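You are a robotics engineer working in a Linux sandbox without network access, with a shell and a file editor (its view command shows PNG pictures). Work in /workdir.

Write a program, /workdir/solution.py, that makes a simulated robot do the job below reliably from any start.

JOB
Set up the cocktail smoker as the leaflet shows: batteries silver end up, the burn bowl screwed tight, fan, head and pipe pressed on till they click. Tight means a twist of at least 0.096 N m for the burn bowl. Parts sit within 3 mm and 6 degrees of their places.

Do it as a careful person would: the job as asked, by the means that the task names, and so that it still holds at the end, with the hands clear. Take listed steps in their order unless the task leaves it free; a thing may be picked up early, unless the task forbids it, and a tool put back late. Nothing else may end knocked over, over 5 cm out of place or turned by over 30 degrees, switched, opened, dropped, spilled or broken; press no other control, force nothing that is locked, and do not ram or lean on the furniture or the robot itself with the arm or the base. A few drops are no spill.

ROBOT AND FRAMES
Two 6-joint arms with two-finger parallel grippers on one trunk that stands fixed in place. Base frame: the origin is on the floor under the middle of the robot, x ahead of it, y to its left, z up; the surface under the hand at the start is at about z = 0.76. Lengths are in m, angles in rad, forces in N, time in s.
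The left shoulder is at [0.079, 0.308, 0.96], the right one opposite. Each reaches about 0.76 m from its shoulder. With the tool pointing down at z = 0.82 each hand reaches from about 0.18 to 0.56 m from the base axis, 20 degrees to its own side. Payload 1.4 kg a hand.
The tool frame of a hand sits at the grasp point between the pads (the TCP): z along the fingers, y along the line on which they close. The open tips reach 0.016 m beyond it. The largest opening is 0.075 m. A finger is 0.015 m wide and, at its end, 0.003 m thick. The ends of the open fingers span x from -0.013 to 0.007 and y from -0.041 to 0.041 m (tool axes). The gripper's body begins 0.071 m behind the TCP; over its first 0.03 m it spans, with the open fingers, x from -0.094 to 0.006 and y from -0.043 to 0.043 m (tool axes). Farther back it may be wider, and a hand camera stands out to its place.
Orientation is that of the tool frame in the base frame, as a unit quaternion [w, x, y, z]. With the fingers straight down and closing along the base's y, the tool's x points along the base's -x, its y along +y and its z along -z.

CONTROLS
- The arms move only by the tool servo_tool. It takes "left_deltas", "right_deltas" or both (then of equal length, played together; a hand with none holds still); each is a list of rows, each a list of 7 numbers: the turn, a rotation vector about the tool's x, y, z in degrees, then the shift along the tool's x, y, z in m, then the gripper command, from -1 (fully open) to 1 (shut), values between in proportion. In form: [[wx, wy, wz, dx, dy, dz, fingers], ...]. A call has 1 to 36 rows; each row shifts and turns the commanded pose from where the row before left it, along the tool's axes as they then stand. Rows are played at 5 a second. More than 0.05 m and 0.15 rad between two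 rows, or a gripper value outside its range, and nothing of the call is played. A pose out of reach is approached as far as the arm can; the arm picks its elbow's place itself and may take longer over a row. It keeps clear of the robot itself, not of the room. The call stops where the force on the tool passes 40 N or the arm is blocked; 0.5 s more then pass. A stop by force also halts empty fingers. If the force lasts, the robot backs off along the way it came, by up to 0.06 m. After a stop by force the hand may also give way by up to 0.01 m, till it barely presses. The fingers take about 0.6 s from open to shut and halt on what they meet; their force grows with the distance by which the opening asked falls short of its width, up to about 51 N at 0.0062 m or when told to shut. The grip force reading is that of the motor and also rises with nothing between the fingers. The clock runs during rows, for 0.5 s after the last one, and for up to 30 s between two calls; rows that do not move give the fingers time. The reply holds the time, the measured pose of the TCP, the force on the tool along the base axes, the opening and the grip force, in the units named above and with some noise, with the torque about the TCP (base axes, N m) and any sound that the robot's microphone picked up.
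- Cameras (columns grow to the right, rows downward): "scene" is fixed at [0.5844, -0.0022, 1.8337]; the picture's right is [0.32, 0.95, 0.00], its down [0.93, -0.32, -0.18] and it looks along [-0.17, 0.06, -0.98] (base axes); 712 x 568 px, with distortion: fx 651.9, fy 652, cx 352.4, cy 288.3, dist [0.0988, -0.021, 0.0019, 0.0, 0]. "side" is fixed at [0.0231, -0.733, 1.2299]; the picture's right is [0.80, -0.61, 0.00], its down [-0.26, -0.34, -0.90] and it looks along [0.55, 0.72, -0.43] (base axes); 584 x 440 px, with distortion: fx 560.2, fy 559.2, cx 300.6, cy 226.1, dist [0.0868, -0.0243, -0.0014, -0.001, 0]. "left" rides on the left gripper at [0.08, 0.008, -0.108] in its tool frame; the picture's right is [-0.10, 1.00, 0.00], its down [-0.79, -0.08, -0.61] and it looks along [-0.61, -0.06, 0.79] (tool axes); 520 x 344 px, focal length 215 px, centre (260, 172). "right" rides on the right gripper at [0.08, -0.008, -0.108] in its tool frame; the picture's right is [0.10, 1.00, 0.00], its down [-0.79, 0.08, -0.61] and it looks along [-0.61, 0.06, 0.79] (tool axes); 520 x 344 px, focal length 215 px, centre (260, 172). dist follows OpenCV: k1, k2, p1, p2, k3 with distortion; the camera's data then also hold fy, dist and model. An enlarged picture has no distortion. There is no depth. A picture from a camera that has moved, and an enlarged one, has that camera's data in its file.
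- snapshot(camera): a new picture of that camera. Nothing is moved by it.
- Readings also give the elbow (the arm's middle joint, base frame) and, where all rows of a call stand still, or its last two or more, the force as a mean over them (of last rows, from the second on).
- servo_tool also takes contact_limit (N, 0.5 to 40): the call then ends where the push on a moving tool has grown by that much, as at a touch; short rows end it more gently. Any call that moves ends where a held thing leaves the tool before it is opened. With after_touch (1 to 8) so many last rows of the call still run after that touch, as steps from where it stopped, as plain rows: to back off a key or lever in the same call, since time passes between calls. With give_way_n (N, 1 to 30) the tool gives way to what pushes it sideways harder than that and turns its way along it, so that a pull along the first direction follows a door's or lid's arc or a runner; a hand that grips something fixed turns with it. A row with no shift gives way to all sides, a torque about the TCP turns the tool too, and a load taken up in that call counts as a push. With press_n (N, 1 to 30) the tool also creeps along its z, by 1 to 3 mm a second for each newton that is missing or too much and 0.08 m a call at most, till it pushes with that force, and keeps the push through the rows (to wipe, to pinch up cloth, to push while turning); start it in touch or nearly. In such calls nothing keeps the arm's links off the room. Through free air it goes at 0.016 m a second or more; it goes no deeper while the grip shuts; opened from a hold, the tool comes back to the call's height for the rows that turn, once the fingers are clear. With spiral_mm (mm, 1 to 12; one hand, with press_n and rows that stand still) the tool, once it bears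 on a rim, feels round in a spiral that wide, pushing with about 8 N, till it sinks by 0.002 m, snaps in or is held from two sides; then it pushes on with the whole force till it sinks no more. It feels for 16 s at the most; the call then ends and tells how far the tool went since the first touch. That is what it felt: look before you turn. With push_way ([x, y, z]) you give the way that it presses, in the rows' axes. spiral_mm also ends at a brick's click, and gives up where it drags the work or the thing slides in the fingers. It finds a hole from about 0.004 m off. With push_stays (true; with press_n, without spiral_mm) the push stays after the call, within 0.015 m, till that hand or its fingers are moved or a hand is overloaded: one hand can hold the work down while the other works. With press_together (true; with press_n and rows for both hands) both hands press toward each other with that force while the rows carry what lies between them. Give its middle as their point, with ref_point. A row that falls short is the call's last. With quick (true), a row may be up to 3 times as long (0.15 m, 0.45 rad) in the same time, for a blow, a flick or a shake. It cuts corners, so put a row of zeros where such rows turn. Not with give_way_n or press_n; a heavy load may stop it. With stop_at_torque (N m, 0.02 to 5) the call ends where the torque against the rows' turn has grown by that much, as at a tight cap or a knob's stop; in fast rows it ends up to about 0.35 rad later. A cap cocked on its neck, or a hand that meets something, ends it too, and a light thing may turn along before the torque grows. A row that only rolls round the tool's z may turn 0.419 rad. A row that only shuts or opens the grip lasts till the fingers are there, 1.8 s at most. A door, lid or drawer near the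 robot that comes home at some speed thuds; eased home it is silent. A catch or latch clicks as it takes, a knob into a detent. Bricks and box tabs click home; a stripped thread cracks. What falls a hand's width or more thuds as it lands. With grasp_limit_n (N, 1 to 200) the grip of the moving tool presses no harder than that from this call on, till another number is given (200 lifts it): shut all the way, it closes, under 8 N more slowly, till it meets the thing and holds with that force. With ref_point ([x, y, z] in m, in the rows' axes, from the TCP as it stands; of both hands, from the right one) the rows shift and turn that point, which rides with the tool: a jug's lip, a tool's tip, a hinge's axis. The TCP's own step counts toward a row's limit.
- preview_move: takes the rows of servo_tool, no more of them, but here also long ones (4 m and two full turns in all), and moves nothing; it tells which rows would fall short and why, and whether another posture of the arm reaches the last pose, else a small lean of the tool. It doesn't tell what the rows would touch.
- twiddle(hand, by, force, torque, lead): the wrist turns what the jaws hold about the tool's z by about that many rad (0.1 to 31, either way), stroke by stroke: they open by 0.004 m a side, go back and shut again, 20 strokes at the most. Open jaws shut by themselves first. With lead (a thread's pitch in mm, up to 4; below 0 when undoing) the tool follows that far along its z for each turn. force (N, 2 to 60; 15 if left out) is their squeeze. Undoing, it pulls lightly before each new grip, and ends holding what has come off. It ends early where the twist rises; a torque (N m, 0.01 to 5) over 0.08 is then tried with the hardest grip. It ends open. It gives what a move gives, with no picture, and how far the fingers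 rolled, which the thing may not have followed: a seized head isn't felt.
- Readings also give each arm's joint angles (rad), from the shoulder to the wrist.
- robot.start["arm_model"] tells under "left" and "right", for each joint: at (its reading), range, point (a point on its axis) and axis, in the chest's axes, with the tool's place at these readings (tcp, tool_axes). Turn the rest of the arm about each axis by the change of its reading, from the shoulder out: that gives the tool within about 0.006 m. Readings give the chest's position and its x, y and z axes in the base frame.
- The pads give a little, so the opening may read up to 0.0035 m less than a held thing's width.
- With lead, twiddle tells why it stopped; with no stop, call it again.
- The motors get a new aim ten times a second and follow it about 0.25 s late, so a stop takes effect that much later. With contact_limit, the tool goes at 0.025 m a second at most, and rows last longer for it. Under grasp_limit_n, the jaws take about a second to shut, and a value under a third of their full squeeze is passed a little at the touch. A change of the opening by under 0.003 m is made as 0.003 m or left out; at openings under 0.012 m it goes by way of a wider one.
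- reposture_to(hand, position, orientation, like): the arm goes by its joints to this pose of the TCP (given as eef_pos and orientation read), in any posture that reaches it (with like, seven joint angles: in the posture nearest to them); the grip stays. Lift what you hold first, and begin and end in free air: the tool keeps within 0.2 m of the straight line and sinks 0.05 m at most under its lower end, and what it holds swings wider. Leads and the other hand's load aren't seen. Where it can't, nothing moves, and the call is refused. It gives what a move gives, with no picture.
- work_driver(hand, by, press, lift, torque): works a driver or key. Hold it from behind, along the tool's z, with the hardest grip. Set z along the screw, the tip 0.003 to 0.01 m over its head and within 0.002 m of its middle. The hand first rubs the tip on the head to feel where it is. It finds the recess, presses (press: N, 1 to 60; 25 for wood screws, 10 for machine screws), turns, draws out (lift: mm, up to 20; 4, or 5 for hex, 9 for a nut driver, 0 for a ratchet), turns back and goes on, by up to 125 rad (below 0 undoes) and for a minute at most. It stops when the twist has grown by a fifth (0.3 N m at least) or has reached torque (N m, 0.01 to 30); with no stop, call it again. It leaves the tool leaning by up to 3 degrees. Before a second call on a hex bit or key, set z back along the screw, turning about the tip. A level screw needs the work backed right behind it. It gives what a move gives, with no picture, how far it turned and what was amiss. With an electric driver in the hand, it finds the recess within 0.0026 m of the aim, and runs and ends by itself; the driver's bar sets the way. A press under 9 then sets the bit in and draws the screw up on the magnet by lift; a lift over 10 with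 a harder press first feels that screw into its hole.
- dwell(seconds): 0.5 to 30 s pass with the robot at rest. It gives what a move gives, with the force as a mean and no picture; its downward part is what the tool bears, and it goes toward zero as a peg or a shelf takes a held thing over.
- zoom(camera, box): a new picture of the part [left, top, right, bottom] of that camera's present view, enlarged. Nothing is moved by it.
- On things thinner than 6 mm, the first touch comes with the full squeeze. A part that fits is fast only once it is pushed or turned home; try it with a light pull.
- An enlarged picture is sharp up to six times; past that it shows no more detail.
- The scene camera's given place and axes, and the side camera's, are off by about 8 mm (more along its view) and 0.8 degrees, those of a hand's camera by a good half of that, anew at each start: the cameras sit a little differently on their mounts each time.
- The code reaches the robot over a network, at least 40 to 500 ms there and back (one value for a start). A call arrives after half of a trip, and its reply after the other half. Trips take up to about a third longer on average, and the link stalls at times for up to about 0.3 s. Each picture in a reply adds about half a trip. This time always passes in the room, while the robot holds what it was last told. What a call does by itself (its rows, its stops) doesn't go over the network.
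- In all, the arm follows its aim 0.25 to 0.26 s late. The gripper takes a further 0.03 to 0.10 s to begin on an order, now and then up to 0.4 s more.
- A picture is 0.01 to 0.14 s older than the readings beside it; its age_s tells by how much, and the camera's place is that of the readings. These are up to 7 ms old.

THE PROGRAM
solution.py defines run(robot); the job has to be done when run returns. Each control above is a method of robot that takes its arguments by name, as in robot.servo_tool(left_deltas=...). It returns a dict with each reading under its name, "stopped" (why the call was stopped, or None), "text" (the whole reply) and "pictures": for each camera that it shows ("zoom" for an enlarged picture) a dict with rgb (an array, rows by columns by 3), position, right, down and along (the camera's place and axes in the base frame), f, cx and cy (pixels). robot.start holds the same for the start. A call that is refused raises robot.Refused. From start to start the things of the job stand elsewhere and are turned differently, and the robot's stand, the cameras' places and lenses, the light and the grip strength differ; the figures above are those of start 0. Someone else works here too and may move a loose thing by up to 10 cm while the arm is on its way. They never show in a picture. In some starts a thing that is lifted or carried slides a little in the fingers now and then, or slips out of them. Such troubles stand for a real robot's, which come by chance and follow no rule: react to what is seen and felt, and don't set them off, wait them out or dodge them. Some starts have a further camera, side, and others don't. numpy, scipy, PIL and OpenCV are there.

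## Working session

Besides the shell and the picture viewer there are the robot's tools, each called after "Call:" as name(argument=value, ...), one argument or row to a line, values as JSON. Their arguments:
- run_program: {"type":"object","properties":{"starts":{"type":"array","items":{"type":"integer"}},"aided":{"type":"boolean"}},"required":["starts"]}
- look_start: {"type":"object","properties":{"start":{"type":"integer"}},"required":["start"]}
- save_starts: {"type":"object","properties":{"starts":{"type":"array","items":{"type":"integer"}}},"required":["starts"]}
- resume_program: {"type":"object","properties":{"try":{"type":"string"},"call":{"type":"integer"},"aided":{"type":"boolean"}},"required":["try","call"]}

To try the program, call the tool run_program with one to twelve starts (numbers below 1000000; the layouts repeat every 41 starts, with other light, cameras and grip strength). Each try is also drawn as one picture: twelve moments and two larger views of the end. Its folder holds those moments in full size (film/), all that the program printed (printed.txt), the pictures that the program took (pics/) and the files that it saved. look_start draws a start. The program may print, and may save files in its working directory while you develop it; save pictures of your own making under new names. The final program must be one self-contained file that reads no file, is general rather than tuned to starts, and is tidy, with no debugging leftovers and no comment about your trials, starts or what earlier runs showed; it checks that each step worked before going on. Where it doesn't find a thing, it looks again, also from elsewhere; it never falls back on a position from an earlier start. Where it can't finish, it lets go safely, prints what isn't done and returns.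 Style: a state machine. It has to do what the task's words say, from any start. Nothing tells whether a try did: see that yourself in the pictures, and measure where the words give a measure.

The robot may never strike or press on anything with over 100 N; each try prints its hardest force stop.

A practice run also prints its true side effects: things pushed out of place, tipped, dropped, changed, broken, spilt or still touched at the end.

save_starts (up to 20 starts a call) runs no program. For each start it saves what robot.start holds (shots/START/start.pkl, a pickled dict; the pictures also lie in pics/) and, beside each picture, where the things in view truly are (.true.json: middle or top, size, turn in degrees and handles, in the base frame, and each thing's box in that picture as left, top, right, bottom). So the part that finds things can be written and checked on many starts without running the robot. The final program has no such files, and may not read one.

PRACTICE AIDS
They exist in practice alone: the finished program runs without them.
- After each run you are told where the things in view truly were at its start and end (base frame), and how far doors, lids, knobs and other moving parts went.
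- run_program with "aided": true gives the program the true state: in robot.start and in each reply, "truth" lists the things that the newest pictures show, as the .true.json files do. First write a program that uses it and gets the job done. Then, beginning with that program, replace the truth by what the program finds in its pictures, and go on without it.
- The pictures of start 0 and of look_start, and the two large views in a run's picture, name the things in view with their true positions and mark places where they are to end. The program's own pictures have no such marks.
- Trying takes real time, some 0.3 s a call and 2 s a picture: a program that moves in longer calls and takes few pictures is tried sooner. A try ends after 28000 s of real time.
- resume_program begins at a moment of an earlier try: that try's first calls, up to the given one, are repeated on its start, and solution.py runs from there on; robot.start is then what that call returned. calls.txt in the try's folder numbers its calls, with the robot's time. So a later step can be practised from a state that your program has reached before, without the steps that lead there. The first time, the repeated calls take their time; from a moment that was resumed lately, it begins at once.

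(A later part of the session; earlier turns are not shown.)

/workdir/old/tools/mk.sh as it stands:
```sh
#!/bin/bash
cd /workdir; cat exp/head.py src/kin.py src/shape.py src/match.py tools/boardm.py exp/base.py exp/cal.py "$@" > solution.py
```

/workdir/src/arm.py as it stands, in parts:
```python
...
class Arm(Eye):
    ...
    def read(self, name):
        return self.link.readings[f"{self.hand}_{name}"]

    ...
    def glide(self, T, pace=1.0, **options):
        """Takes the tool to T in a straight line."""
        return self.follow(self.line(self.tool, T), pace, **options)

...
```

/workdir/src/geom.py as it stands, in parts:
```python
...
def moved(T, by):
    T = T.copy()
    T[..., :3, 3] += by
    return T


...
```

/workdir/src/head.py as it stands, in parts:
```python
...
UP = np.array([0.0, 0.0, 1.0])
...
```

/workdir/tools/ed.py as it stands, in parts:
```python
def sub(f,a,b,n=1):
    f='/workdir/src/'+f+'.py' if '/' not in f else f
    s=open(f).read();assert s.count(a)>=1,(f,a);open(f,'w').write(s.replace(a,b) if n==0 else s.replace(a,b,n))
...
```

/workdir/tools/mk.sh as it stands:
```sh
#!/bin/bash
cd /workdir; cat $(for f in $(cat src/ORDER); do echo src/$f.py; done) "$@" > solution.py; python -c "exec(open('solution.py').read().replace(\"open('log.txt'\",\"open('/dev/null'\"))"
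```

```bash
cd /workdir && cat src/job.py
```

```text
# ---------------------------------------------------------------- the job

TWIST = 0.16    # N m at which the bowl counts as tight, with room over the 0.096 that is asked for
HARDEST = 34    # N, short of the force that stops the arm


class State(Enum):
    CHOOSE = auto()
    FIND = auto()
    CALIBRATE = auto()
    APPROACH = auto()
    GRASP = auto()
    HAND_OVER = auto()
    CARRY = auto()
    ALIGN = auto()
    INSERT = auto()
    PRESS = auto()
    THREAD = auto()
    SCREW = auto()
    TIGHTEN = auto()
    RECENTRE = auto()
    RELEASE = auto()
    CHECK = auto()
    POKE = auto()
    LOST = auto()
    BACK_OFF = auto()
    SWAP = auto()
    PUT_DOWN = auto()
    GIVE_UP = auto()
    FINISH = auto()
    DONE = auto()


PATIENCE = {State.CHOOSE: 40, State.SCREW: 40, State.FIND: 8}    # visits to a state for one part


class Job:
    """The state machine. Each state is the method of its name, which returns the next state."""

    def __init__(self, robot):
        self.link = Link(robot)
        self.arms = self.link.arms
        self.room = Room(self.arms)
        self.sight = Sight(self.link, self.room)
        self.places = self.room.places
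        self.todo, self.untouched, self.silent = list(PARTS), set(PARTS), []
        self.arm, self.plan, self.arc, self.twists, self.calibrated = self.arms["right"], Plan(), (0, 0), 0, False
        self.visits, self.failed, self.misses, self.doubts, self.last_held = Counter(), [], [], {}, {}

    def run(self, state=State.CHOOSE):
        while state is not State.DONE:
            self.visits[state] += 1
            if self.visits[state] > PATIENCE.get(state, 12):
                state = State.GIVE_UP
            elif self.arm.load and self.arm.width < self.part.width / 2 and state is not State.FINISH:
                state = State.LOST
            try:
                state = getattr(self, state.name.lower())()
            except Slipped:
                state = State.LOST
            except (Blocked, self.link.robot.Refused):
                state = State.BACK_OFF

    # ------------------------------------------------------------ what is known of the part in hand

    @property
    def name(self):
        return self.todo[0]

    @property
    def part(self):
        return PARTS[self.name]

    @property
    def shape(self):
        return SHAPES[self.name]

    @property
    def other(self):
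        return next(arm for arm in self.arms.values() if arm is not self.arm)

    @property
    def goal(self):
        return self.places[self.part.base] @ shift(*self.part.seat)

    @property
    def held(self):
        return self.arm.tool @ self.arm.hold

    @property
    def height(self):
        """How far the held part is over its seat, in millimetres."""
        return (self.held[2, 3] - self.goal[2, 3]) / MM

    @property
    def clicked(self):
        return self.link.heard.rfind("snap") > self.link.heard.rfind("pop")

    @property
    def missing(self):
        return [name for name in SEARCHES if name in self.todo and name not in (*self.places, self.arm.load)]

    def layouts(self, name):
        """The ways in which a thing may stand or lie, each with the poses of all that goes with it."""
        if name not in self.untouched:
            return [{name: rest} for rest in (UPRIGHT, *TUMBLED.get(name, ()))]
        for holder, seats in HOLDERS.items():
            if name in seats:
                return [{holder: UPRIGHT, **{rider: at for rider, at in seats.items() if rider in self.untouched}}]
        return [{name: UPRIGHT}]

    def relocate(self, change):
        """Corrects the place of the part, and of all that goes with it."""
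        self.places.update({name: change @ self.places[name] for name in self.layouts(self.name)[0]})

    def set_board(self, B):
        """Takes the board, with all that is on it, to stand at B."""
        self.places["board"] = on_ground(B, TABLE)
        self.places.setdefault("leaflet", self.places["board"])
        for name, part in PARTS.items():
            if name not in self.todo and part.base in self.places:
                self.places[name] = self.places[part.base] @ shift(*part.seat) @ shift(0, 0, -part.fall)

    def follow_board(self):
        """Takes the board's place from the working hand's camera, else from the other. Tells whether either sees it."""
        for arm in (self.arm, self.other):
            if self.sight.board_for(arm) is not None:
                self.set_board(self.sight.board_for(arm))
                return True
        return False

    def tool_for(self, P):
        """Tool pose that puts the held part at P; a round part may be turned in any way."""
        if not self.part.keyed:
            R = self.plan.put[:3, :3] @ self.arm.hold[:3, :3]
            P = pose(R if self.name == "ice" else rot(np.cross(R[:, 2], P[:3, 2])) @ R, P[:3, 3])
        return P @ inv(self.arm.hold)

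    def rise(self, T, P):
        """How far the tool at T has to draw back for its tips to pass over the part at P."""
        return apply(P, self.shape.points)[:, 2].max() - apply(T, TIP)[2] + 0.012

    def pivoted(self, *degrees):
        """The held part's pose, and its poses had it turned between the pads by each of these angles either way."""
        tool, axes = self.arm.tool, [self.arm.tool[:3, 1]] + [self.held[:3, 0]] * (self.name == "pipe")
        return [self.held] + [turned(self.held, rot(axis * way * angle), apply(tool, PAD))
                              for angle, way, axis in product(np.radians(degrees), (1, -1), axes)]

    def showing(self, T, P):
        """How much of the part at P the working hand's camera would see from the tool pose T."""
        view = self.sight.prospect(self.arm, T, (hand_shape(round(self.arm.opening)), T))
        return view.share(self.shape, P) if self.arm.slack(ik(self.arm.hand, T)) > 0.05 else 0

    def sighted(self, arm, name, guesses, reach, slack):
        """Where this hand's camera has a thing, or None. Less is asked of the fit after each setback."""
        view, rests = self.sight.look(arm, apply(guesses[0], SHAPES[name].points), reach), name in self.places
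        glossy = name == "pipe" and rests and not upright(guesses[0])
        fit = self.sight.locate([view.matte() if glossy else view], name, guesses, reach, slack, rests)
        setbacks = min(self.visits[State.LOST] + self.visits[State.PUT_DOWN], 3)
        return fit.pose if fit.support > 0.63 - 0.06 * setbacks else None

    def reconsider(self, slack):
        """Tells whether the part, or its holder if it has one, is seen to rest in another way, and puts its place right.

        It may face another way. Once it has been touched it may also lean on something, or be a step higher or lower.
        """
        name, touched = next(iter(self.layouts(self.name)[0])), self.name not in self.untouched
        P, turns = self.places[name], [*np.outer(np.arange(4) * np.pi / 2, UP), *circle(0.25, 6)[0][:6 * touched]]
        guesses = [turned(P, rot(turn), apply(P, SHAPES[name].middle)) for turn in turns]
        guesses += [moved(P, step * MM * UP) for step in (DECK, -DECK) if touched]
        seen = self.sighted(self.arm, name, guesses, 0.03 if touched else 0.02, slack)
        if seen is None:
            return False
        far, turn = gap(seen, P)
        differs = turn > np.pi / 4 or touched and (far > 0.012 or np.linalg.norm((seen - P)[2, :3]) > 0.1)
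        if differs:
            self.relocate(seen @ inv(P))
        return differs

    def measure(self, *searches):
        """Where both hands' cameras have the part with respect to the board, or None.

        Each search is a list of guesses and a reach; they are made in turn until one fits well.
        """
        P, least = None, 0.47
        for guesses, reach in searches:
            fit = self.sight.locate(self.sight.views_of(self.name, guesses[0], reach), self.name, guesses, reach, 2)
            if fit.support > least:
                P, least = fit.pose, fit.support + 0.06
            if fit.support > 0.57:
                break
        return P

    def offset(self):
        """Where the held part's foot is, in millimetres from its seat."""
        P = self.measure(([self.held], 0.004))
        return (inv(self.goal) @ (self.held if P is None else P))[:3, 3] / MM

    # ------------------------------------------------------------ moves that several states make

    def close_on(self, arm, T, P, deeper=0.0):
        """Brings the open fingers to the tool pose T and shuts them on the part at P. Tells whether they hold it.

        They go on by deeper, unless they meet the table first.
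        """
        for _ in range(2):
            arm.glide(backed(T, 0.004), 0.3)
            arm.adrift |= not arm.settle(backed(T, 0.004), PAD, 1.5 * MM)
            arm.glide(backed(T, -deeper), 0.1)
            if gap(arm.tool, T)[0] < 0.0045 + deeper:
                break
        else:
            return False
        arm.hold, width = inv(arm.tool) @ P, span(self.name, inv(P) @ T)
        arm.grip(0, self.part.squeeze)
        if -4 < arm.width - width < 2:
            return True
        arm.grip(width + 14)
        return False

    def watch(self, tools, staying):
        """Puts the free hand where its camera sees the part from the side, with the working hand at these tool poses."""
        watcher, T = self.other, self.sight.post(self.other, self.arm, tools, staying)
        if T is None:
            self.room.park(watcher)
        elif gap(watcher.tool, T)[0] > 0.001 or watcher.opening < OPEN:
            watcher.opening = OPEN
            self.room.travel(watcher, T)

    def let_go(self, P, *wider):
        """Sets the fingers wider than the part by these millimetres in turn, and draws them up. The part stays at P."""
        arm, self.places[self.name], self.last_held[self.name] = self.arm, P, P
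        arm.unload()
        for by in wider:
            arm.grip(span(self.name, inv(arm.hold)) + by, 200 if by > 0 else self.part.squeeze)
        arm.glide(backed(arm.tool, self.rise(arm.tool, P)), 0.25)

    def bear_down(self, T, point, most):
        """Presses ever harder with a point of the tool until the part is home, as it is with the tool at T."""
        arm, force, start = self.arm, 0, self.arm.aimed
        give = arm.give(arm.joints, self.goal[:3, :3] @ [self.part.slant, 0, -1], point)
        while force < most and arm.play(start + np.outer(np.minimum(force + np.array([1, 2, 3, 4, 4, 4]), most), give)):
            force = min(force + 4, most)
            x, y, z = (arm.tool - T)[:3, 3] / MM
            home = self.clicked and "pop" not in self.link.heard if self.part.clicks else force > 4 and z < -0.1 * force
            if home or np.hypot(x, y) > 12:
                break
        arm.play(start + np.outer(np.linspace(0.8 * force, 0, int(force) // 4 + 2), give))
        arm.glide(moved(arm.tool, 0.002 * UP), 0.1)

    def round_bowl(self, start, end, height=0.0):
        """Joint angles that swing the hand round the bowl's axis from one angle to another."""
        T, angles = self.tool_for(self.goal @ shift(0, 0, height)), np.linspace(start, end, int(abs(end - start) / 0.08) + 2)
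        return [ik(self.arm.hand, turned(T, rz(angle), self.goal[:3, 3])) for angle in angles]

    def free_arc(self):
        """The angles between which the open hand can swing round the bowl."""
        arm, gauge = self.arm, self.room.gauge(self.arm, self.part.width + 14)

        def free(angle):
            q = self.round_bowl(angle, angle)[0]
            return arm.slack(q) > 0.12 and gauge(fk(arm.hand, q)) > 0.003

        return [[0.2 * way, *takewhile(free, way * np.arange(0.3, 0.95, 0.1))][-1] for way in (1, -1)]

    def regrip(self, angle, squeeze):
        """Opens the fingers, swings them round the bowl and shuts them again. Tells whether they hold it."""
        arm = self.arm
        arm.grip(self.part.width + 14)
        path = self.round_bowl(yaw_of(arm.tool @ inv(self.tool_for(self.goal))), angle)
        start, end = fk(arm.hand, path[0]), fk(arm.hand, path[-1])
        if np.linalg.norm((arm.tool - start)[:2, 3]) > 0.012:
            return False
        arm.follow([arm.joints, *path], 1.3)
        if gap(arm.tool, end)[0] > 0.003:
            arm.settle(end, PAD, 1.5 * MM)
        arm.grip(0, squeeze)
        return abs(arm.width - self.part.width) < 2.5

    def stroke(self, start, end, pace, twist):
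        """Turns the gripped bowl from one angle toward another. Tells whether it has met the twist on the way."""
        self.arm.follow(self.round_bowl(start, end), pace, stop_at_torque=twist)
        return "torque" in (self.link.readings["stopped"] or "") and abs(self.arm.width - self.part.width) < 2.5

    # ------------------------------------------------------------ states

    def choose(self):
        if not self.todo:
            return State.FINISH
        if "board" not in self.places or self.calibrated and self.name in self.missing:
            return State.FIND
        if not self.calibrated:
            return State.CALIBRATE
        if not self.arm.load:
            return State.APPROACH
        if self.plan.taker is self.other:
            return State.HAND_OVER
        if self.plan.put is None:
            return State.SWAP if self.plan.taker else State.PUT_DOWN
        return State.CARRY

    def find(self):
        """Looks for all that is missing or doubtful, from one place after another, asking less of each later view."""
        shunned = [p for p, q in combinations(self.misses, 2) if np.linalg.norm(p - q) < 0.02]
        for count, view in enumerate(self.sight.overviews(self.arm)):
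            if "board" not in self.places and self.sight.register(view):
                self.set_board(self.places["board"])
            for name in SEARCHES:
                if name in (*self.missing, *self.doubts):
                    self.doubts[name] = self.sight.survey(view, self.layouts(name), self.doubts.get(name, 0),
                                                          shunned=shunned, last=self.last_held.get(name))
            self.doubts = {name: margin for name, margin in self.doubts.items() if 0 < margin < 0.25 - 0.04 * count}
            if "board" in self.places and not (self.calibrated and (self.missing or self.doubts)):
                return State.CHOOSE
        hopeless = ("board" not in self.places or self.name in self.missing) and not self.misses
        self.misses = []
        return State.GIVE_UP if hopeless else State.CHOOSE

    def calibrate(self):
        """Calibrates the arms and the scene camera on the board; all else is then looked for anew."""
        self.doubts.clear()
        for arm in self.arms.values():
            if not self.sight.calibrate(arm):
                self.places.clear()
                return State.FIND
            self.room.park(arm)
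        for name in set(self.places) - {"board", "leaflet"}:
            del self.places[name]
        self.sight.calibrate_scene()
        self.calibrated = True
< truncated lines 333-354 >
....shape.middle)[2] - middle[2]) > 0.013:
                self.failed.append(pick)
                return State.LOST
            yaw, slide = yaw_of(seen @ inv(P)), apply(seen, self.shape.middle) - middle
            change = moved(turned(UPRIGHT, rz(yaw * (lies or self.part.keyed)), middle), slide)
            self.relocate(change)
            self.places[self.name] = P = moved(turned(P, rz(yaw), middle), slide)
            pick = change @ pick
            if reach > 0.01:
                arm.glide(backed(pick, self.rise(pick, P)), 0.5)
            if self.showing(arm.tool, P) < 0.45:
                break
        self.plan = self.plan._replace(pick=pick)
        return State.GRASP

    def grasp(self):
        """Takes hold of the part and lifts it. Where it is cramped, the fingers come down less widely open."""
        arm, P, pick = self.arm, self.places[self.name], self.plan.pick
        if self.name not in self.untouched:
            openings = np.minimum(span(self.name, inv(P) @ pick) + np.array([18, 12, 7]), OPEN)
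            arm.opening = max(openings, key=lambda wide: min(self.room.gauge(arm, wide, [self.name])(pick) / MM, 6) + wide / 10)
        self.untouched.discard(self.name)
        if not self.close_on(arm, pick, P, 0 if upright(P) else 0.004):
            self.failed.append(pick)
            arm.glide(backed(arm.tool, self.rise(arm.tool, P)), 0.3)
            return State.APPROACH
        arm.load, arm.bare = self.name, arm.sag
        del self.places[self.name]
        T = moved(arm.tool, 0.03 * UP)
        arm.glide(T, 0.25)
        arm.weigh(T)
        return State.CHOOSE

    def hand_over(self):
        """Holds the part out, and has the other hand find it and take it."""
        giver, taker, G, again = self.arm, self.plan.taker, self.plan.grip, self.visits[State.HAND_OVER] % 2 == 0
        self.room.park(taker)
        self.room.travel(giver, self.plan.meeting @ inv(giver.hold))
        taker.opening, guesses = self.part.width + 14, self.pivoted(*(7, 16, 28, 40)[:4 if again else 2])
        for reach, back, margin in ((0.035, 45, 0.055) if again else (0.02, 60, 0.04), (0.006, 30, 0.015)):
            self.room.travel(taker, guesses[0] @ G @ shift(0, 0, -back), margin)
            guesses = [self.sighted(taker, self.name, guesses, reach, 3)]
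            if guesses[0] is None:
                return State.PUT_DOWN if again else State.HAND_OVER
            P = guesses[0]
            giver.hold = inv(giver.tool) @ P
            if taker.slack(ik(taker.hand, P @ G)) < 0.03:
                return State.SWAP
        if not self.close_on(taker, P @ G, P):
            taker.glide(taker.tool @ shift(0, 0, -40), 0.3)
            return State.HAND_OVER if self.visits[State.HAND_OVER] % 4 else State.PUT_DOWN
        giver.unload()
        self.arm, taker.load, taker.bare = taker, self.name, taker.sag
        giver.grip(giver.width + 15)
        giver.glide(giver.tool @ shift(0, 0, -50), 0.3)
        return State.CHOOSE

    def carry(self):
        """Brings the part over its place. The free hand moves once more if the way to a far better view is then clear."""
        part = self.part
        tools = [self.tool_for(self.goal @ shift(0, 0, height)) for height in (part.sink + part.over, part.sink / 2)]
        self.watch(tools, 0.15 if self.visits[State.CARRY] == 1 else -1)
        self.room.travel(self.arm, tools[0])
        self.watch(tools, 0.8)
        self.sight.boards.clear()
        return State.ALIGN

    def align(self):
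        """Measures the held part against the board, and corrects until it hangs just over its entry.

        If it has met the entry's edge more than once, it is tried a little to one side after another.
        """
        arm, was = self.arm, self.places["board"]
        if not self.follow_board():
            del self.places["board"]
            return State.FIND
        if gap(was, self.places["board"])[0] > 0.02:
            return State.CARRY
        tries = self.visits[State.INSERT]
        entry = self.goal @ shift(*rz(2.4 * tries) @ [self.part.seek * np.sqrt(max(tries - 1, 0)), 0, self.part.sink + 7])
        for turn in range(5):
            P = self.measure(*[([self.held], 0.005), (self.pivoted(7), 0.01), (self.pivoted(16, 28), 0.02)][turn == 0:])
            if P is None:
                return State.CARRY if self.visits[State.CARRY] % 2 else State.PUT_DOWN
            arm.hold = inv(arm.tool) @ P
            T = self.tool_for(entry)
            if arm.slack(ik(arm.hand, T)) < 0.05:
                return State.SWAP if self.name == "pipe" else State.PUT_DOWN
            near = np.linalg.norm((P - entry)[:2, 3]) < (0.25 + 0.14 * self.part.play + 0.2 * turn) * MM
            if turn and near and gap(arm.tool, T)[1] < 0.01 * self.part.play:
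                break
            if gap(arm.tool, T)[0] > 0.005:
                arm.glide(T, 0.3)
            if not arm.settle(T, arm.hold[:3, 3], 0.8 * MM):
                arm.glide(moved(T, 0.012 * UP), 0.3)
        return State.INSERT

    def insert(self):
        """Lowers the part until it bears lightly, and lifts it again if it has met the entry's edge."""
        arm, part = self.arm, self.part
        arm.lower((self.height - max(part.sink - 6.5, 0)) * MM, 0.012, 0 if part.fall else 2)
        self.sight.boards.clear()
        if self.name == "bowl":
            return State.THREAD
        deep = part.sink > 10
        if part.sink and self.height > max(part.sink - (5 if deep else 2.5), 3):
            x, y, z = self.offset()
            if z > part.sink - 3 if deep else z > part.sink - 2 and np.hypot(x, y) > 0.4 * self.visits[State.INSERT]:
                arm.glide(moved(arm.tool, 0.012 * UP), 0.2)
                return State.ALIGN if self.visits[State.INSERT] % 3 else State.CARRY
        if part.sink > 6.5:
            arm.glide(self.tool_for(self.goal), 0.12)
        return State.PRESS if part.push else State.RELEASE

    def press(self):
        """Presses the held part home. The pipe, which fingertips would slide off, is set anew if it hasn't clicked."""
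        self.bear_down(self.tool_for(self.goal), PAD, self.part.push)
        if self.name == "pipe" and not self.clicked and self.visits[State.PRESS] < 3:
            self.arm.glide(self.tool_for(self.goal @ shift(0, 0, self.part.sink + 12)), 0.12)
            return State.ALIGN
        return State.RELEASE

    def thread(self):
        """Turns the bowl, bearing down lightly, so that its thread catches. From then on it is gripped lower down."""
        arm, end = self.arm, self.free_arc()[1]
        arm.follow([arm.joints, *self.round_bowl(-0.1, end, 5)], 0.6, force=2)
        if self.offset()[2] > 6.5:
            arm.follow(self.round_bowl(end, 0, 8), 0.8)
            arm.glide(moved(arm.tool, 0.012 * UP), 0.2)
            return State.ALIGN
        arm.bare, arm.hold = arm.sag, inv(side_grip(apply(self.goal, 7 * MM * UP), self.plan.put[:3, :3])) @ self.goal
        arm.unload()
        self.arc = self.free_arc()
        self.places[self.name] = self.goal
        return State.SCREW

    def screw(self):
        """One long stroke, with a grip so light that it slips before the thread can strip."""
        if not self.regrip(self.arc[0], 18):
            return State.RECENTRE
        return State.TIGHTEN if self.stroke(*self.arc, 1.1, 0.1) else State.SCREW

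    def tighten(self):
        """One short, firmer stroke. The bowl is tight once three in a row have met the twist."""
        angle = min(self.arc[0], 0.3)
        if not self.regrip(angle, 26):
            return State.RECENTRE
        self.twists = self.twists + 1 if self.stroke(angle, angle - 0.5, 0.8, TWIST) else 0
        return (State.SCREW, State.TIGHTEN, State.TIGHTEN, State.RELEASE)[self.twists]

    def recentre(self):
        """Lifts the open fingers off the bowl and sets them round it anew."""
        arm, self.twists = self.arm, self.twists % 3
        arm.grip(self.part.width + 18)
        arm.glide(moved(arm.tool, 0.03 * UP), 0.3)
        arm.glide(moved(self.tool_for(self.goal), 0.035 * UP), 0.6)
        self.sight.boards.clear()
        self.follow_board()
        arm.glide(self.tool_for(self.goal), 0.3)
        return State.TIGHTEN if self.twists else State.SCREW

    def release(self):
        """Lets go. Inside the glass the fingers close again once the ice is down, or their backs would lift the glass."""
        self.let_go(self.goal, *((3, -10) if self.name == "ice" else [8]))
        return State.CHECK

    def check(self):
        """Measures the part in its place. If it stands proud it is pressed again; if it is askew it is set anew.

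        If the ice lies too high, the glass is checked once more.
        """
        part = self.part
        self.arm.grip(OPEN)
        self.sight.boards.clear()
        seat = self.goal @ shift(0, 0, -part.fall)
        P = self.measure(([seat], 0.008))
        if P is None:
            leans = 0 * UP, *circle(0.14, 6)[0], *circle(0.3, 6)[0]
            perches = [seat @ shift(0, 0, part.sink) @ pose(rot(lean)) for lean in leans]
            P = seat if self.clicked else self.measure((perches, 0.02))
        if P is None:
            return State.LOST
        x, y, z = (inv(seat) @ P)[:3, 3] / MM
        askew = np.hypot(x, y) > part.play + 1 or P[2, 2] < np.cos(0.09) and self.name != "ice"
        if self.name == "bowl":
            if z > part.play:
                return State.RECENTRE
        elif not self.clicked and (askew or z > (part.sink + 0.5 if part.crown else part.play)):
            self.places[self.name] = P
            return State.APPROACH
        elif part.crown and (z > part.play or part.clicks and not self.clicked and self.visits[State.POKE] < 3):
            return State.POKE
        if part.clicks and not self.clicked:
            self.silent.append(self.name)
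        if self.name == "head":
            self.sight.landmark = HEADED_BOARD
        self.places[self.todo.pop(0)] = seat
        self.visits, self.failed, self.misses, self.link.heard = Counter(), [], [], ""
        if part.fall and z > 1.5:
            self.todo.insert(0, part.base)
            return State.CHECK
        return State.CHOOSE

    def poke(self):
        """Presses the part home with the tips of the shut fingers."""
        arm, part = self.arm, self.part
        self.follow_board()
        self.places[self.name] = self.goal
        crown = apply(self.goal, np.array(part.crown) * MM)
        tilts = np.radians(np.arange(10, 56, 5))
        tools = np.array([pose(tool_axes(bearing(arm.hand, crown), tilt), crown) @ pose(p=-TIP) for tilt in tilts])
        T = tools[(strain(arm, tools, 0.02) + 5 * tilts).argmin()]
        arm.opening = 0.0
        self.room.travel(arm, moved(T, 0.03 * UP), 0.01)
        arm.glide(moved(T, 0.01 * UP), 0.3)
        arm.settle(moved(T, 0.01 * UP), TIP, MM)
        arm.lower(0.008, 0.012, 2)
        self.bear_down(T, TIP, HARDEST if part.push > 10 else 10)
        arm.glide(moved(arm.tool, 0.03 * UP), 0.3)
        return State.CHECK

    def lost(self):
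        """The part isn't where it was thought to be, or has left the fingers. At times it is sought off its holder."""
        arm = self.arm
        if arm.load:
            print(f"The {self.name} has left the fingers.")
            self.last_held[self.name] = self.held
            arm.unload()
            arm.glide(moved(arm.tool, 0.03 * UP), 0.5)
        if self.name in self.places:
            self.misses.append(apply(self.places[self.name], self.shape.middle))
        self.untouched.discard(self.name)
        if not self.visits[State.GRASP] and self.visits[State.LOST] % 3 != 2:
            self.untouched.add(self.name)
        for name in self.layouts(self.name)[0]:
            self.places.pop(name, None)
        return State.FIND

    def back_off(self):
        """An arm was stopped on its way, so the things on the table are looked for anew, and other grips are tried."""
        for arm in self.arms.values():
            arm.glide(moved(arm.tool, 0.03 * UP + 0.03 * unit(shoulder(arm.hand) - arm.tool[:3, 3])), 0.4)
        if self.arm.load and self.visits[State.BACK_OFF] % 2 == 0:
            return State.PUT_DOWN
        if self.plan.arm:
            self.failed.append(self.plan.pick)
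        for name in self.untouched & set(self.todo):
            for member in self.layouts(name)[0]:
                self.places.pop(member, None)
        return State.FIND

    def swap(self):
        """The part sits so in the fingers that this hand can't put it in place, so the other hand is to take it."""
        self.plan = Planner(self.room, self.name, self.goal, []).swapped(self.arm, self.other)
        return State.CHOOSE

    def put_down(self):
        """Sets the held part on a free spot of the table, from where it can be gripped afresh."""
        self.room.park(self.other)
        arm, bodies, width = self.arm, self.room.bodies(self.arm).values(), round(self.arm.width + 11)
        rests = [UPRIGHT] * (self.name != "pipe") + TUMBLED.get(self.name, [])
        radius = np.linalg.norm(self.shape.box[1, :2])
        spots, rim = corners(np.arange(0.36 + radius, 0.6, 0.03), np.arange(-0.36, 0.37, 0.04), [TABLE]), circle(radius, 12)[0]
        rooms = [min(self.room.clearance(np.vstack([rim, rim / 2]) + spot + 0.008 * UP, bodies), 0.045)
                 - 0.05 * np.linalg.norm(spot - arm.tool[:3, 3]) for spot in spots]
        spots = spots[np.argsort(rooms)[::-max(self.visits[State.PUT_DOWN], 1)][:8]]
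        places = np.array([pose(rz(yaw), spot) @ rest for spot, yaw, rest in product(spots, HEADINGS, rests)])
        drops = np.maximum(0.006 - headroom(hand_skin(width), places @ inv(arm.hold)), 0)
        tools = moved(places @ inv(arm.hold), drops[:, None] * UP)
        costs = strain(arm, tools, 0.03, self.room.gauge(arm, width)) + 300 * drops - 5 * places[:, 2, 2]
        best = costs.argmin()
        if costs[best] == np.inf:
            raise Blocked
        self.room.travel(arm, moved(tools[best], 0.02 * UP))
        arm.lower(arm.tool[2, 3] - tools[best, 2, 3], 0.02, 2)
        self.let_go(places[best], 10)
        arm.glide(arm.tool @ shift(0, 0, -40), 0.25)
        return State.CHOOSE

    def give_up(self):
        if self.arm.load:
            with suppress(Slipped, Blocked, self.link.robot.Refused):
                self.put_down()
        return State.FINISH

    def finish(self):
        for arm in (self.arm, self.other):
            with suppress(Slipped, Blocked, self.link.robot.Refused):
                if not arm.load and arm.opening == 0:
                    arm.grip(arm.width + 10)
                    arm.glide(backed(arm.tool, 0.03), 0.3)
                self.room.park(arm)
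        undone = [f"{name} (in place, but no click was heard)" for name in self.silent] + self.todo
        print("Not done: " + ", ".join(undone) if undone else "The smoker is set up.")
        return State.DONE


def run(robot):
    Job(robot).run()
```

```bash
cd /workdir && cat src/arm.py && sed -n 330,358p src/job.py
```

```text
# ---------------------------------------------------------------- one arm

STIFFNESS = np.array([80.0, 80.0, 80.0, 14.0, 10.0, 10.0])
FRICTION = np.array([5.0, 14.0, 6.5, 4.0, 5.5, 4.5]) * 1e-3
OPEN = 75.0
PAD, TIP = np.array([[-2, 0, 8], [5.5, 0, 16]]) * MM
EASING = (1, 1, 0.6, 0.4, 0.28, 0.18, 0.11, 0.06, 0.03, 0, 0)


class Slipped(Exception):
    """A held part has left the fingers."""


class Blocked(Exception):
    """An arm has met something on its way."""


class Link:
    """The robot, its latest readings, what it has heard, and its arms."""

    def __init__(self, robot):
        self.robot, self.readings, self.heard = robot, robot.start, ""
        self.arms = {hand: Arm(self, hand) for hand in SIDE}


class Eye:
    """One of the robot's cameras."""

    def __init__(self, link, name):
        self.link, self.name = link, name
        picture = link.robot.start["pictures"][name]
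        self.mount, self.frame = camera_pose(picture), np.array(picture["rgb"].shape[1::-1])
        self.f, self.centre = picture["f"], np.array([picture["cx"], picture["cy"]])

    @property
    def camera(self):
        return self.mount

    def picture(self, box=None):
        if box is None:
            return self.link.robot.snapshot(camera=self.name)["pictures"][self.name]
        return self.link.robot.zoom(camera=self.name, box=[float(v) for v in box])["pictures"]["zoom"]


class Arm(Eye):
    """One arm. Joint angles and poses are the true ones: the readings corrected by the calibration.

    A joint comes to rest short of its aim by its friction, and off it by its sag; aims allow for both.
    """

    def __init__(self, link, hand):
        super().__init__(link, hand)
        self.hand = hand
        self.command, self.aimed, self.opening = self.read_pose(), ik(hand, self.read_pose()), OPEN
        self.offsets, self.sag, self.bare, self.way = np.zeros((4, 6))
        self.mount = self.given_mount = inv(self.read_pose()) @ self.mount
        self.load, self.hold, self.adrift = None, np.eye(4), False

    def read(self, name):
        return self.link.readings[f"{self.hand}_{name}"]

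    def read_pose(self):
        w, x, y, z = self.read("orientation")
        return pose(Rotation.from_quat([x, y, z, w]).as_matrix(), self.read("eef_pos"))

    @property
    def joints(self):
        return ik(self.hand, self.read_pose()) + self.offsets

    @property
    def tool(self):
        return fk(self.hand, self.joints)

    @property
    def camera(self):
        return self.tool @ self.mount

    @property
    def width(self):
        return self.read("grip_width") / MM

    def slack(self, q):
        """How far the joints are from their nearest limit, in rad; a third of one before the mast, or 0.08 m of reach, is one."""
        read = q - self.offsets
        spare = (UPPER + FORE) * (1 - np.cos(np.maximum(np.minimum(q, read)[..., 2] - FORE_BEND, 0) / 2))
        return np.minimum(np.minimum(read - Q_MIN, (Q_MAX - read) * [3, 1, 1, 1, 1, 1]).min(-1), spare / 0.08)

    def aim(self, q):
        """The aim at which the joints rest at q."""
        return q - self.offsets + self.sag + self.way * FRICTION

    def give(self, q, push, point=PAD):
        """How far the aim has to lie beyond the joints q for a point of the tool to exert the force push."""
        lever = fk(self.hand, q)[:3, :3] @ point
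        return jacobian(self.hand, q).T @ np.r_[push, np.cross(lever, push)] / STIFFNESS

    def play(self, aims, **options):
        """Sends joint aims as rows, rounded as the robot takes them. Tells whether all of them were played."""
        commands, rows = [self.command], []
        for aim in aims:
            start, end = commands[-1], fk(self.hand, np.clip(aim, Q_MIN + 0.02, Q_MAX - 0.01))
            far, turn = gap(start, end)
            count = int(max(far / 0.045, turn / 0.14)) + 1
            for k in range(count):
                step = untwist(inv(commands[-1]) @ between(start, end, (k + 1) / count))
                turn, slide = np.round(np.degrees(step[:3]), 2), np.round(step[3:], 4)
                rows.append([*turn.tolist(), *slide.tolist(), float(1 - 2 * self.opening / OPEN)])
                commands.append(commands[-1] @ pose(rot(np.radians(turn)), slide))
        for first in range(0, len(rows), 36):
            reply = self.link.robot.servo_tool(**{self.hand + "_deltas": rows[first:first + 36]}, **options)
            self.link.readings = reply
            self.link.heard += " ".join(line for line in reply["text"].splitlines() if line.startswith("heard"))
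            short = re.search(r"out of reach.*?row (\d+)", reply["text"])
            if reply["stopped"]:
                for arm in self.link.arms.values():
                    arm.halt(arm.read_pose(), arm is self and "torque" not in reply["stopped"])
                if self.load and "left the tool" in reply["stopped"]:
                    raise Slipped
                return False
            if short:
                last, missed = commands[first + int(short[1]) - 1:][:2]
                self.halt(last if gap(last, missed)[0] < 0.008 else self.read_pose(), True)
                return False
        self.command, self.aimed = commands[-1], aims[-1]
        return True

    def halt(self, command, adrift):
        """Takes note of the pose that is commanded after a call has ended early; a stop holds both arms where they are."""
        self.command, self.aimed, self.way, self.adrift = command, ik(self.hand, command), np.zeros(6), adrift

    def anchor(self):
        """After a free move, takes the commanded pose from the readings if it is unsure, or if the empty hand is far off it."""
        if not self.load and np.abs(self.aimed - self.aim(self.joints) + self.sag).max() > 0.04:
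            self.sag, self.adrift = np.zeros(6), True
        if self.adrift:
            self.aimed, self.adrift = self.aim(self.joints), False
            self.command = fk(self.hand, self.aimed)

    def follow(self, path, pace=1.0, force=0.0, **options):
        """Goes through the joint angles in path, easing in and out; pace 1 is 0.15 m or 0.5 rad a second."""
        path = np.array(path)
        tools = [fk(self.hand, q) for q in path]
        steps = [max(gap(a, b)[0] / 0.03, gap(a, b)[1] / 0.1, 1e-6) / pace for a, b in zip(tools, tools[1:])]
        length = np.r_[0, np.cumsum(steps)]
        count = int(length[-1]) + 3
        done = np.cumsum(np.minimum(np.minimum(np.arange(count) + 1, count - np.arange(count)), 2.5))
        points = np.array([np.interp(np.r_[0, done] / done[-1] * length[-1], length, joint) for joint in path.T]).T
        aims, turning = [], points[0].copy()
        for q in points[1:]:
            goes = np.abs(q - turning) > 0.001
            self.way = np.where(goes, np.sign(q - turning), self.way)
            turning = np.where(goes, q, turning)
            aims.append(self.aim(q) + self.give(q, -force * UP))
        return self.play(aims + aims[-1:], **options)

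    def line(self, start, end):
        far, turn = gap(start, end)
        return [ik(self.hand, between(start, end, part)) for part in np.linspace(0, 1, int(max(far / 0.01, turn / 0.05)) + 2)]

    def glide(self, T, pace=1.0, **options):
        """Takes the tool to T in a straight line."""
        return self.follow(self.line(self.tool, T), pace, **options)

    def settle(self, T, point, within):
        """Brings a point of the tool to where T puts it, with every joint's friction taken up for going on down."""
        goal, sag = ik(self.hand, T), self.sag
        trend = ik(self.hand, moved(T, -0.01 * UP)) - goal
        self.way = np.where(np.abs(trend) > 0.002, np.sign(trend), np.where(self.way == 0, 1, self.way))
        back, miss = self.way * (2 * FRICTION + 0.006), np.inf
        for turn in range(5):
            self.play([self.aim(goal) - back * part for part in EASING])
            last, miss = miss, np.linalg.norm((apply(T, point) - apply(self.tool, point)) * [1, 1, 0.4])
            self.sag = self.sag + np.clip(goal - self.joints, -0.012, 0.012) * np.clip(miss / 0.004, 0.3, 0.9)
            if miss < within or turn > 1 and miss > max(0.003, 0.8 * last):
                break
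        if miss > 0.003:
            self.sag = sag
        return miss <= 0.003

    def lower(self, by, speed, force=0.0):
        """Goes straight down from where it is, at speed in m a second, and ends bearing down with force."""
        start, aim = self.tool, self.aimed - self.aim(self.joints)
        depths = np.linspace(0, by, int(by / speed / 0.2) + 2)[1:]
        steps = [(ik(self.hand, moved(start, -depth * UP)), 0.0) for depth in depths]
        steps += [(steps[-1][0], force * part) for part in (0.5, 1, 1, 1)]
        return self.play([aim + self.aim(q) + self.give(q, -load * UP) for q, load in steps])

    def weigh(self, T):
        """Allows for the weight of a load that has just been lifted to T."""
        if T[2, 3] - self.tool[2, 3] > 0.003:
            self.sag = self.sag + 0.8 * np.clip(ik(self.hand, T) - self.joints, -0.04, 0.04) * [0, 1, 1, 1, 1, 0]

    def unload(self):
        """Takes the load to be borne elsewhere, and aims at where the arm is, so that it won't spring when it lets go."""
        self.load, self.sag, self.way = None, self.bare, np.zeros(6)
        self.aimed = self.aim(self.joints)

    def grip(self, opening, force=200.0):
        """Sets the fingers' opening in millimetres, with no more squeeze than force."""
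        self.opening = float(np.clip(opening, 0, OPEN))
        return self.play([self.aimed] * 3, grasp_limit_n=float(force))
            del self.places[name]
        self.sight.calibrate_scene()
        self.calibrated = True
        return State.FIND

    def approach(self):
        """Plans the grips, and finds the part exactly on the way down to it."""
        self.plan = Planner(self.room, self.name, self.goal, self.failed).best()
        P, pick, untouched = self.places[self.name], self.plan.pick, self.name in self.untouched
        if self.plan.cost == np.inf:
            return State.LOST
        self.arm = arm = self.plan.arm
        if gap(self.other.tool, pick)[0] < 0.25:
            self.room.park(self.other)
        arm.opening = min(span(self.name, inv(P) @ pick) + 18, OPEN)
        lies, slack = abs(P[2, 2]) < 0.7, 0.7 if untouched else 4
        starts = [backed(pick, self.rise(pick, P) + up) for up in (0.025, 0.055, 0.085, 0.115)]
        self.room.travel(arm, max(starts, key=lambda T: min(self.showing(T, P), 0.6)))
        if (self.part.keyed or not untouched) and self.reconsider(slack):
            return State.APPROACH
        for reach in (0.02, 0.005):
            middle, seen = apply(P, self.shape.middle), self.sighted(arm, self.name, [P], reach, slack)
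            if seen is None and reach > 0.01 and self.visits[State.LOST]:
                seen = self.sighted(arm, self.name, [P], 2 * reach, slack)
            if seen is None or untouched and abs(apply(seen, self.shape.middle)[2] - middle[2]) > 0.013:
                self.failed.append(pick)
                return State.LOST
            yaw, slide = yaw_of(seen @ inv(P)), apply(seen, self.shape.middle) - middle
            change = moved(turned(UPRIGHT, rz(yaw * (lies or self.part.keyed)), middle), slide)
```

```bash
cd /workdir && cat src/head.py && sed -n '/^class Part/,$p' src/things.py | head -120; cat tools/sum.py
```

```text
"""Sets up the cocktail smoker in the order of its leaflet.

Things are found by fitting edge models to the pictures. The board serves as the target on which both
arms and their cameras are calibrated, and every part is lined up by two cameras before it goes in.
"""
import re
from collections import Counter, namedtuple
from contextlib import suppress
from copy import copy
from dataclasses import dataclass
from enum import Enum, auto
from functools import cached_property, lru_cache
from itertools import combinations, permutations, product, takewhile

import cv2
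import numpy as np
from scipy import ndimage
from scipy.optimize import least_squares
from scipy.spatial import ConvexHull
from scipy.spatial.transform import Rotation

MM = 0.001
TABLE = 0.76
UP = np.array([0.0, 0.0, 1.0])
SIDE = {"left": 1.0, "right": -1.0}
# one line per part: states and key numbers.  python tools/sum.py RUN...
import sys,re,glob
for r in sys.argv[1:]:
    d=glob.glob(f'/workdir/runs/{r}*')[0];print('#',d.split('/')[-1]);part=None;out=[];st='';n=0;last=''
    def flush():
        if out: print(' ',part,' '.join(out))
        out.clear()
    for l in open(d+'/log.txt'):
        m=re.match(r"== (\w+) \[(.*)\] t ([\d.]+) real (\d+) call (\d+)",l)
        if m:
            if st=='align' and last: out.append('x%d %s'%(n,last))
            st=m[1];n=0;last=''
            if m[2]!=part: flush();part=m[2];out.append('t%.0f'%float(m[3]))
            if st=='screw' and out[-1].strip('s')=='': out[-1]+='s'
            else: out.append({'screw':'s','grasp':'g','carry':'c','insert':'i','release':'r','press':'p','approach':'a@'+m[5],'tighten':'T'}.get(st,st if st in('align','check','thread','calibrate','hand_over') else st.upper()+'@'+m[5]))
        elif l.startswith('  locate'):
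            m=re.search(r' ([\d.]+) (\d+) moved \[(.*?) deg \| (.*?) mm\](?: goal \[(.*?) deg \| (.*?) mm\])? (\d)',l);n+=1
            last='%s/%s(%s)'%(m[1],m[7],m[6] or m[4])
            big=max(abs(float(v)) for v in m[3].split()[:2])>3 or max(abs(float(v)) for v in m[4].split())>4
            if st=='align' and big: out.append('MOVED[%s|%s]'%(m[3],m[4]))
            if st in('approach','hand_over'): out.append(m[1])
            elif st!='align': out.append(last)
        elif l.startswith('  plan'): out.append(re.sub(r"[',]|array|None|\s+$",'',l[7:]))
        elif '!!' in l and 'torque grew' not in l: out.append('!'+l.split(None,2)[2].replace('None','').strip()[:60])
        elif l.startswith('  board'): out.append('B:'+'/'.join(l.split()[1:4]))
        elif 'DROP' in l: out.append('DROP')
        elif 'settle False' in l: out.append('unsettled')
        elif 'Traceback' in l: out.append('CRASH')
    flush()
```

```bash
cd /workdir; grep -n "Part(" -A0 src/things.py; grep -n "class Part" -A22 src/things.py; grep -l "0.002 \* UP), 0.1" old/*/job.py old/*.py
```

```text
old/src_021/job.py
old/src_023/job.py
old/src_025/job.py
old/src_028/job.py
old/src_033/job.py
old/src_034/job.py
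old/src_035/job.py
old/src_037/job.py
old/src_038pre/job.py
old/src_039/job.py
old/src_042/job.py
old/src_043/job.py
old/src_045/job.py
old/src_048/job.py
old/final_044.py
```

```bash
cd /workdir && grep -n "PARTS = " -B22 -A16 src/*.py | cut -d- -f3- | head -70; grep -n "def bear_down" -A22 old/src_021/job.py
```

```text
@dataclass(frozen=True)
class Part:
    """How a part is held and where it goes; lengths in millimetres, forces in newtons."""
    base: str           # what it goes on
    seat: tuple         # where its foot is let go, in the axes of the base
    sink: float         # how far it goes down once it has met the base
    width: float        # between the pads
    tips: float         # height of the fingertips over its foot
    push: float = 0     # the most that it is pressed with while it is held
    slant: float = 0    # how much of that push goes along its x as well, so that it doesn't tip
    crown: tuple = ()   # where the fingertips can press on it
    clicks: bool = False
    keyed: bool = False
    axis: float = 0     # where it is gripped along its x
    spare: float = 0    # how far from its foot it is picked up if it has tumbled
    squeeze: float = 35
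    over: float = 22    # how high over the entry it is carried in
    fall: float = 0     # how far it sinks once it is let go
    play: float = 2.5   # how far aside it may end
    seek: float = 0.5   # how far aside it is tried if it keeps meeting the entry's edge


src/plan.py:27:PARTS = {
    "first battery": Part("board", (CELL_X, CELL_Y, 43.7), 32.7, 14.2, 36, 28, crown=(0, 0, 50), spare=14),
    "second battery": Part("board", (CELL_X, -CELL_Y, 43.7), 32.7, 14.2, 36, 28, crown=(0, 0, 50), spare=14),
    "fan": Part("board", (MOTOR_X, 0, 82), 9.5, 32, 2, 28, crown=(0, 0, 13.8), clicks=True, spare=6, squeeze=45),
    "head": Part("board", (UNIT_X, 0, UNIT_TOP), 6, 18, 31.5, 24, crown=(-2, 0, LID), clicks=True, keyed=True,
                 axis=SOCKET_X, squeeze=60),
    "bowl": Part("head", (STUD_X, 0, LID), 8.8, 26.9, 12, spare=17),
    "pellet": Part("bowl", (0, 0, 12), 14, 15.1, 18, 4, crown=(0, 0, 29.7), spare=9, squeeze=20),
    "glass": Part("board", (RING_X, 0, DECK), 6.5, 57, 42, spare=42, squeeze=20),
    "ice": Part("glass", (0, 0, 48.5), 0, 40, 11, squeeze=15, over=28, fall=39, play=8),
    "dome": Part("board", (RING_X, 0, DECK), 6.5, 24, 113.5, squeeze=45, over=75),
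    "pipe": Part("head", (SOCKET_X - LEG_X, 0, LID + 0.5), 17.5, 9.9, 0, 32, 0.37, (41, 0, BAR_Z + TUBE), clicks=True,
                 keyed=True, squeeze=60, seek=1.4),
}
Plan = namedtuple("Plan", "cost arm pick put taker meeting grip", defaults=(np.inf, *[None] * 6))
HEADINGS = np.radians(np.arange(0, 360, 10))
```

```bash
cd /workdir && cp -r src old/src_050 && python - <<'E'
exec(open('tools/ed.py').read())
import inspect
print(open('tools/ed.py').read())
E
```

```text
def sub(f,a,b,n=1):
    f='/workdir/src/'+f+'.py' if '/' not in f else f
    s=open(f).read();assert s.count(a)>=1,(f,a);open(f,'w').write(s.replace(a,b) if n==0 else s.replace(a,b,n))
def cut(f,a,b,new):
    f='/workdir/src/'+f+'.py' if '/' not in f else f
    s=open(f).read();i=s.index(a);j=s.index(b,i+1) if b else len(s);open(f,'w').write(s[:i]+new+s[j:])
```

```bash
cd /workdir && python - <<'E'
exec(open('tools/ed.py').read())
sub('job','''        arm.glide(moved(arm.tool, 0.002 * UP), 0.1)
''','''        if force > 4:
            arm.glide(moved(arm.tool, 0.002 * UP), 0.1)
''')
sub('job','''        """Presses ever harder with a point of the tool until the part is home, as it is with the tool at T."""
''','''        """Presses ever harder with a point of the tool until the part is home, as it is with the tool at T, and eases off."""
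''')
E
tools/mk.sh exp/dev.py && awk 'length>130' src/*.py
```

```text
(no output)
```

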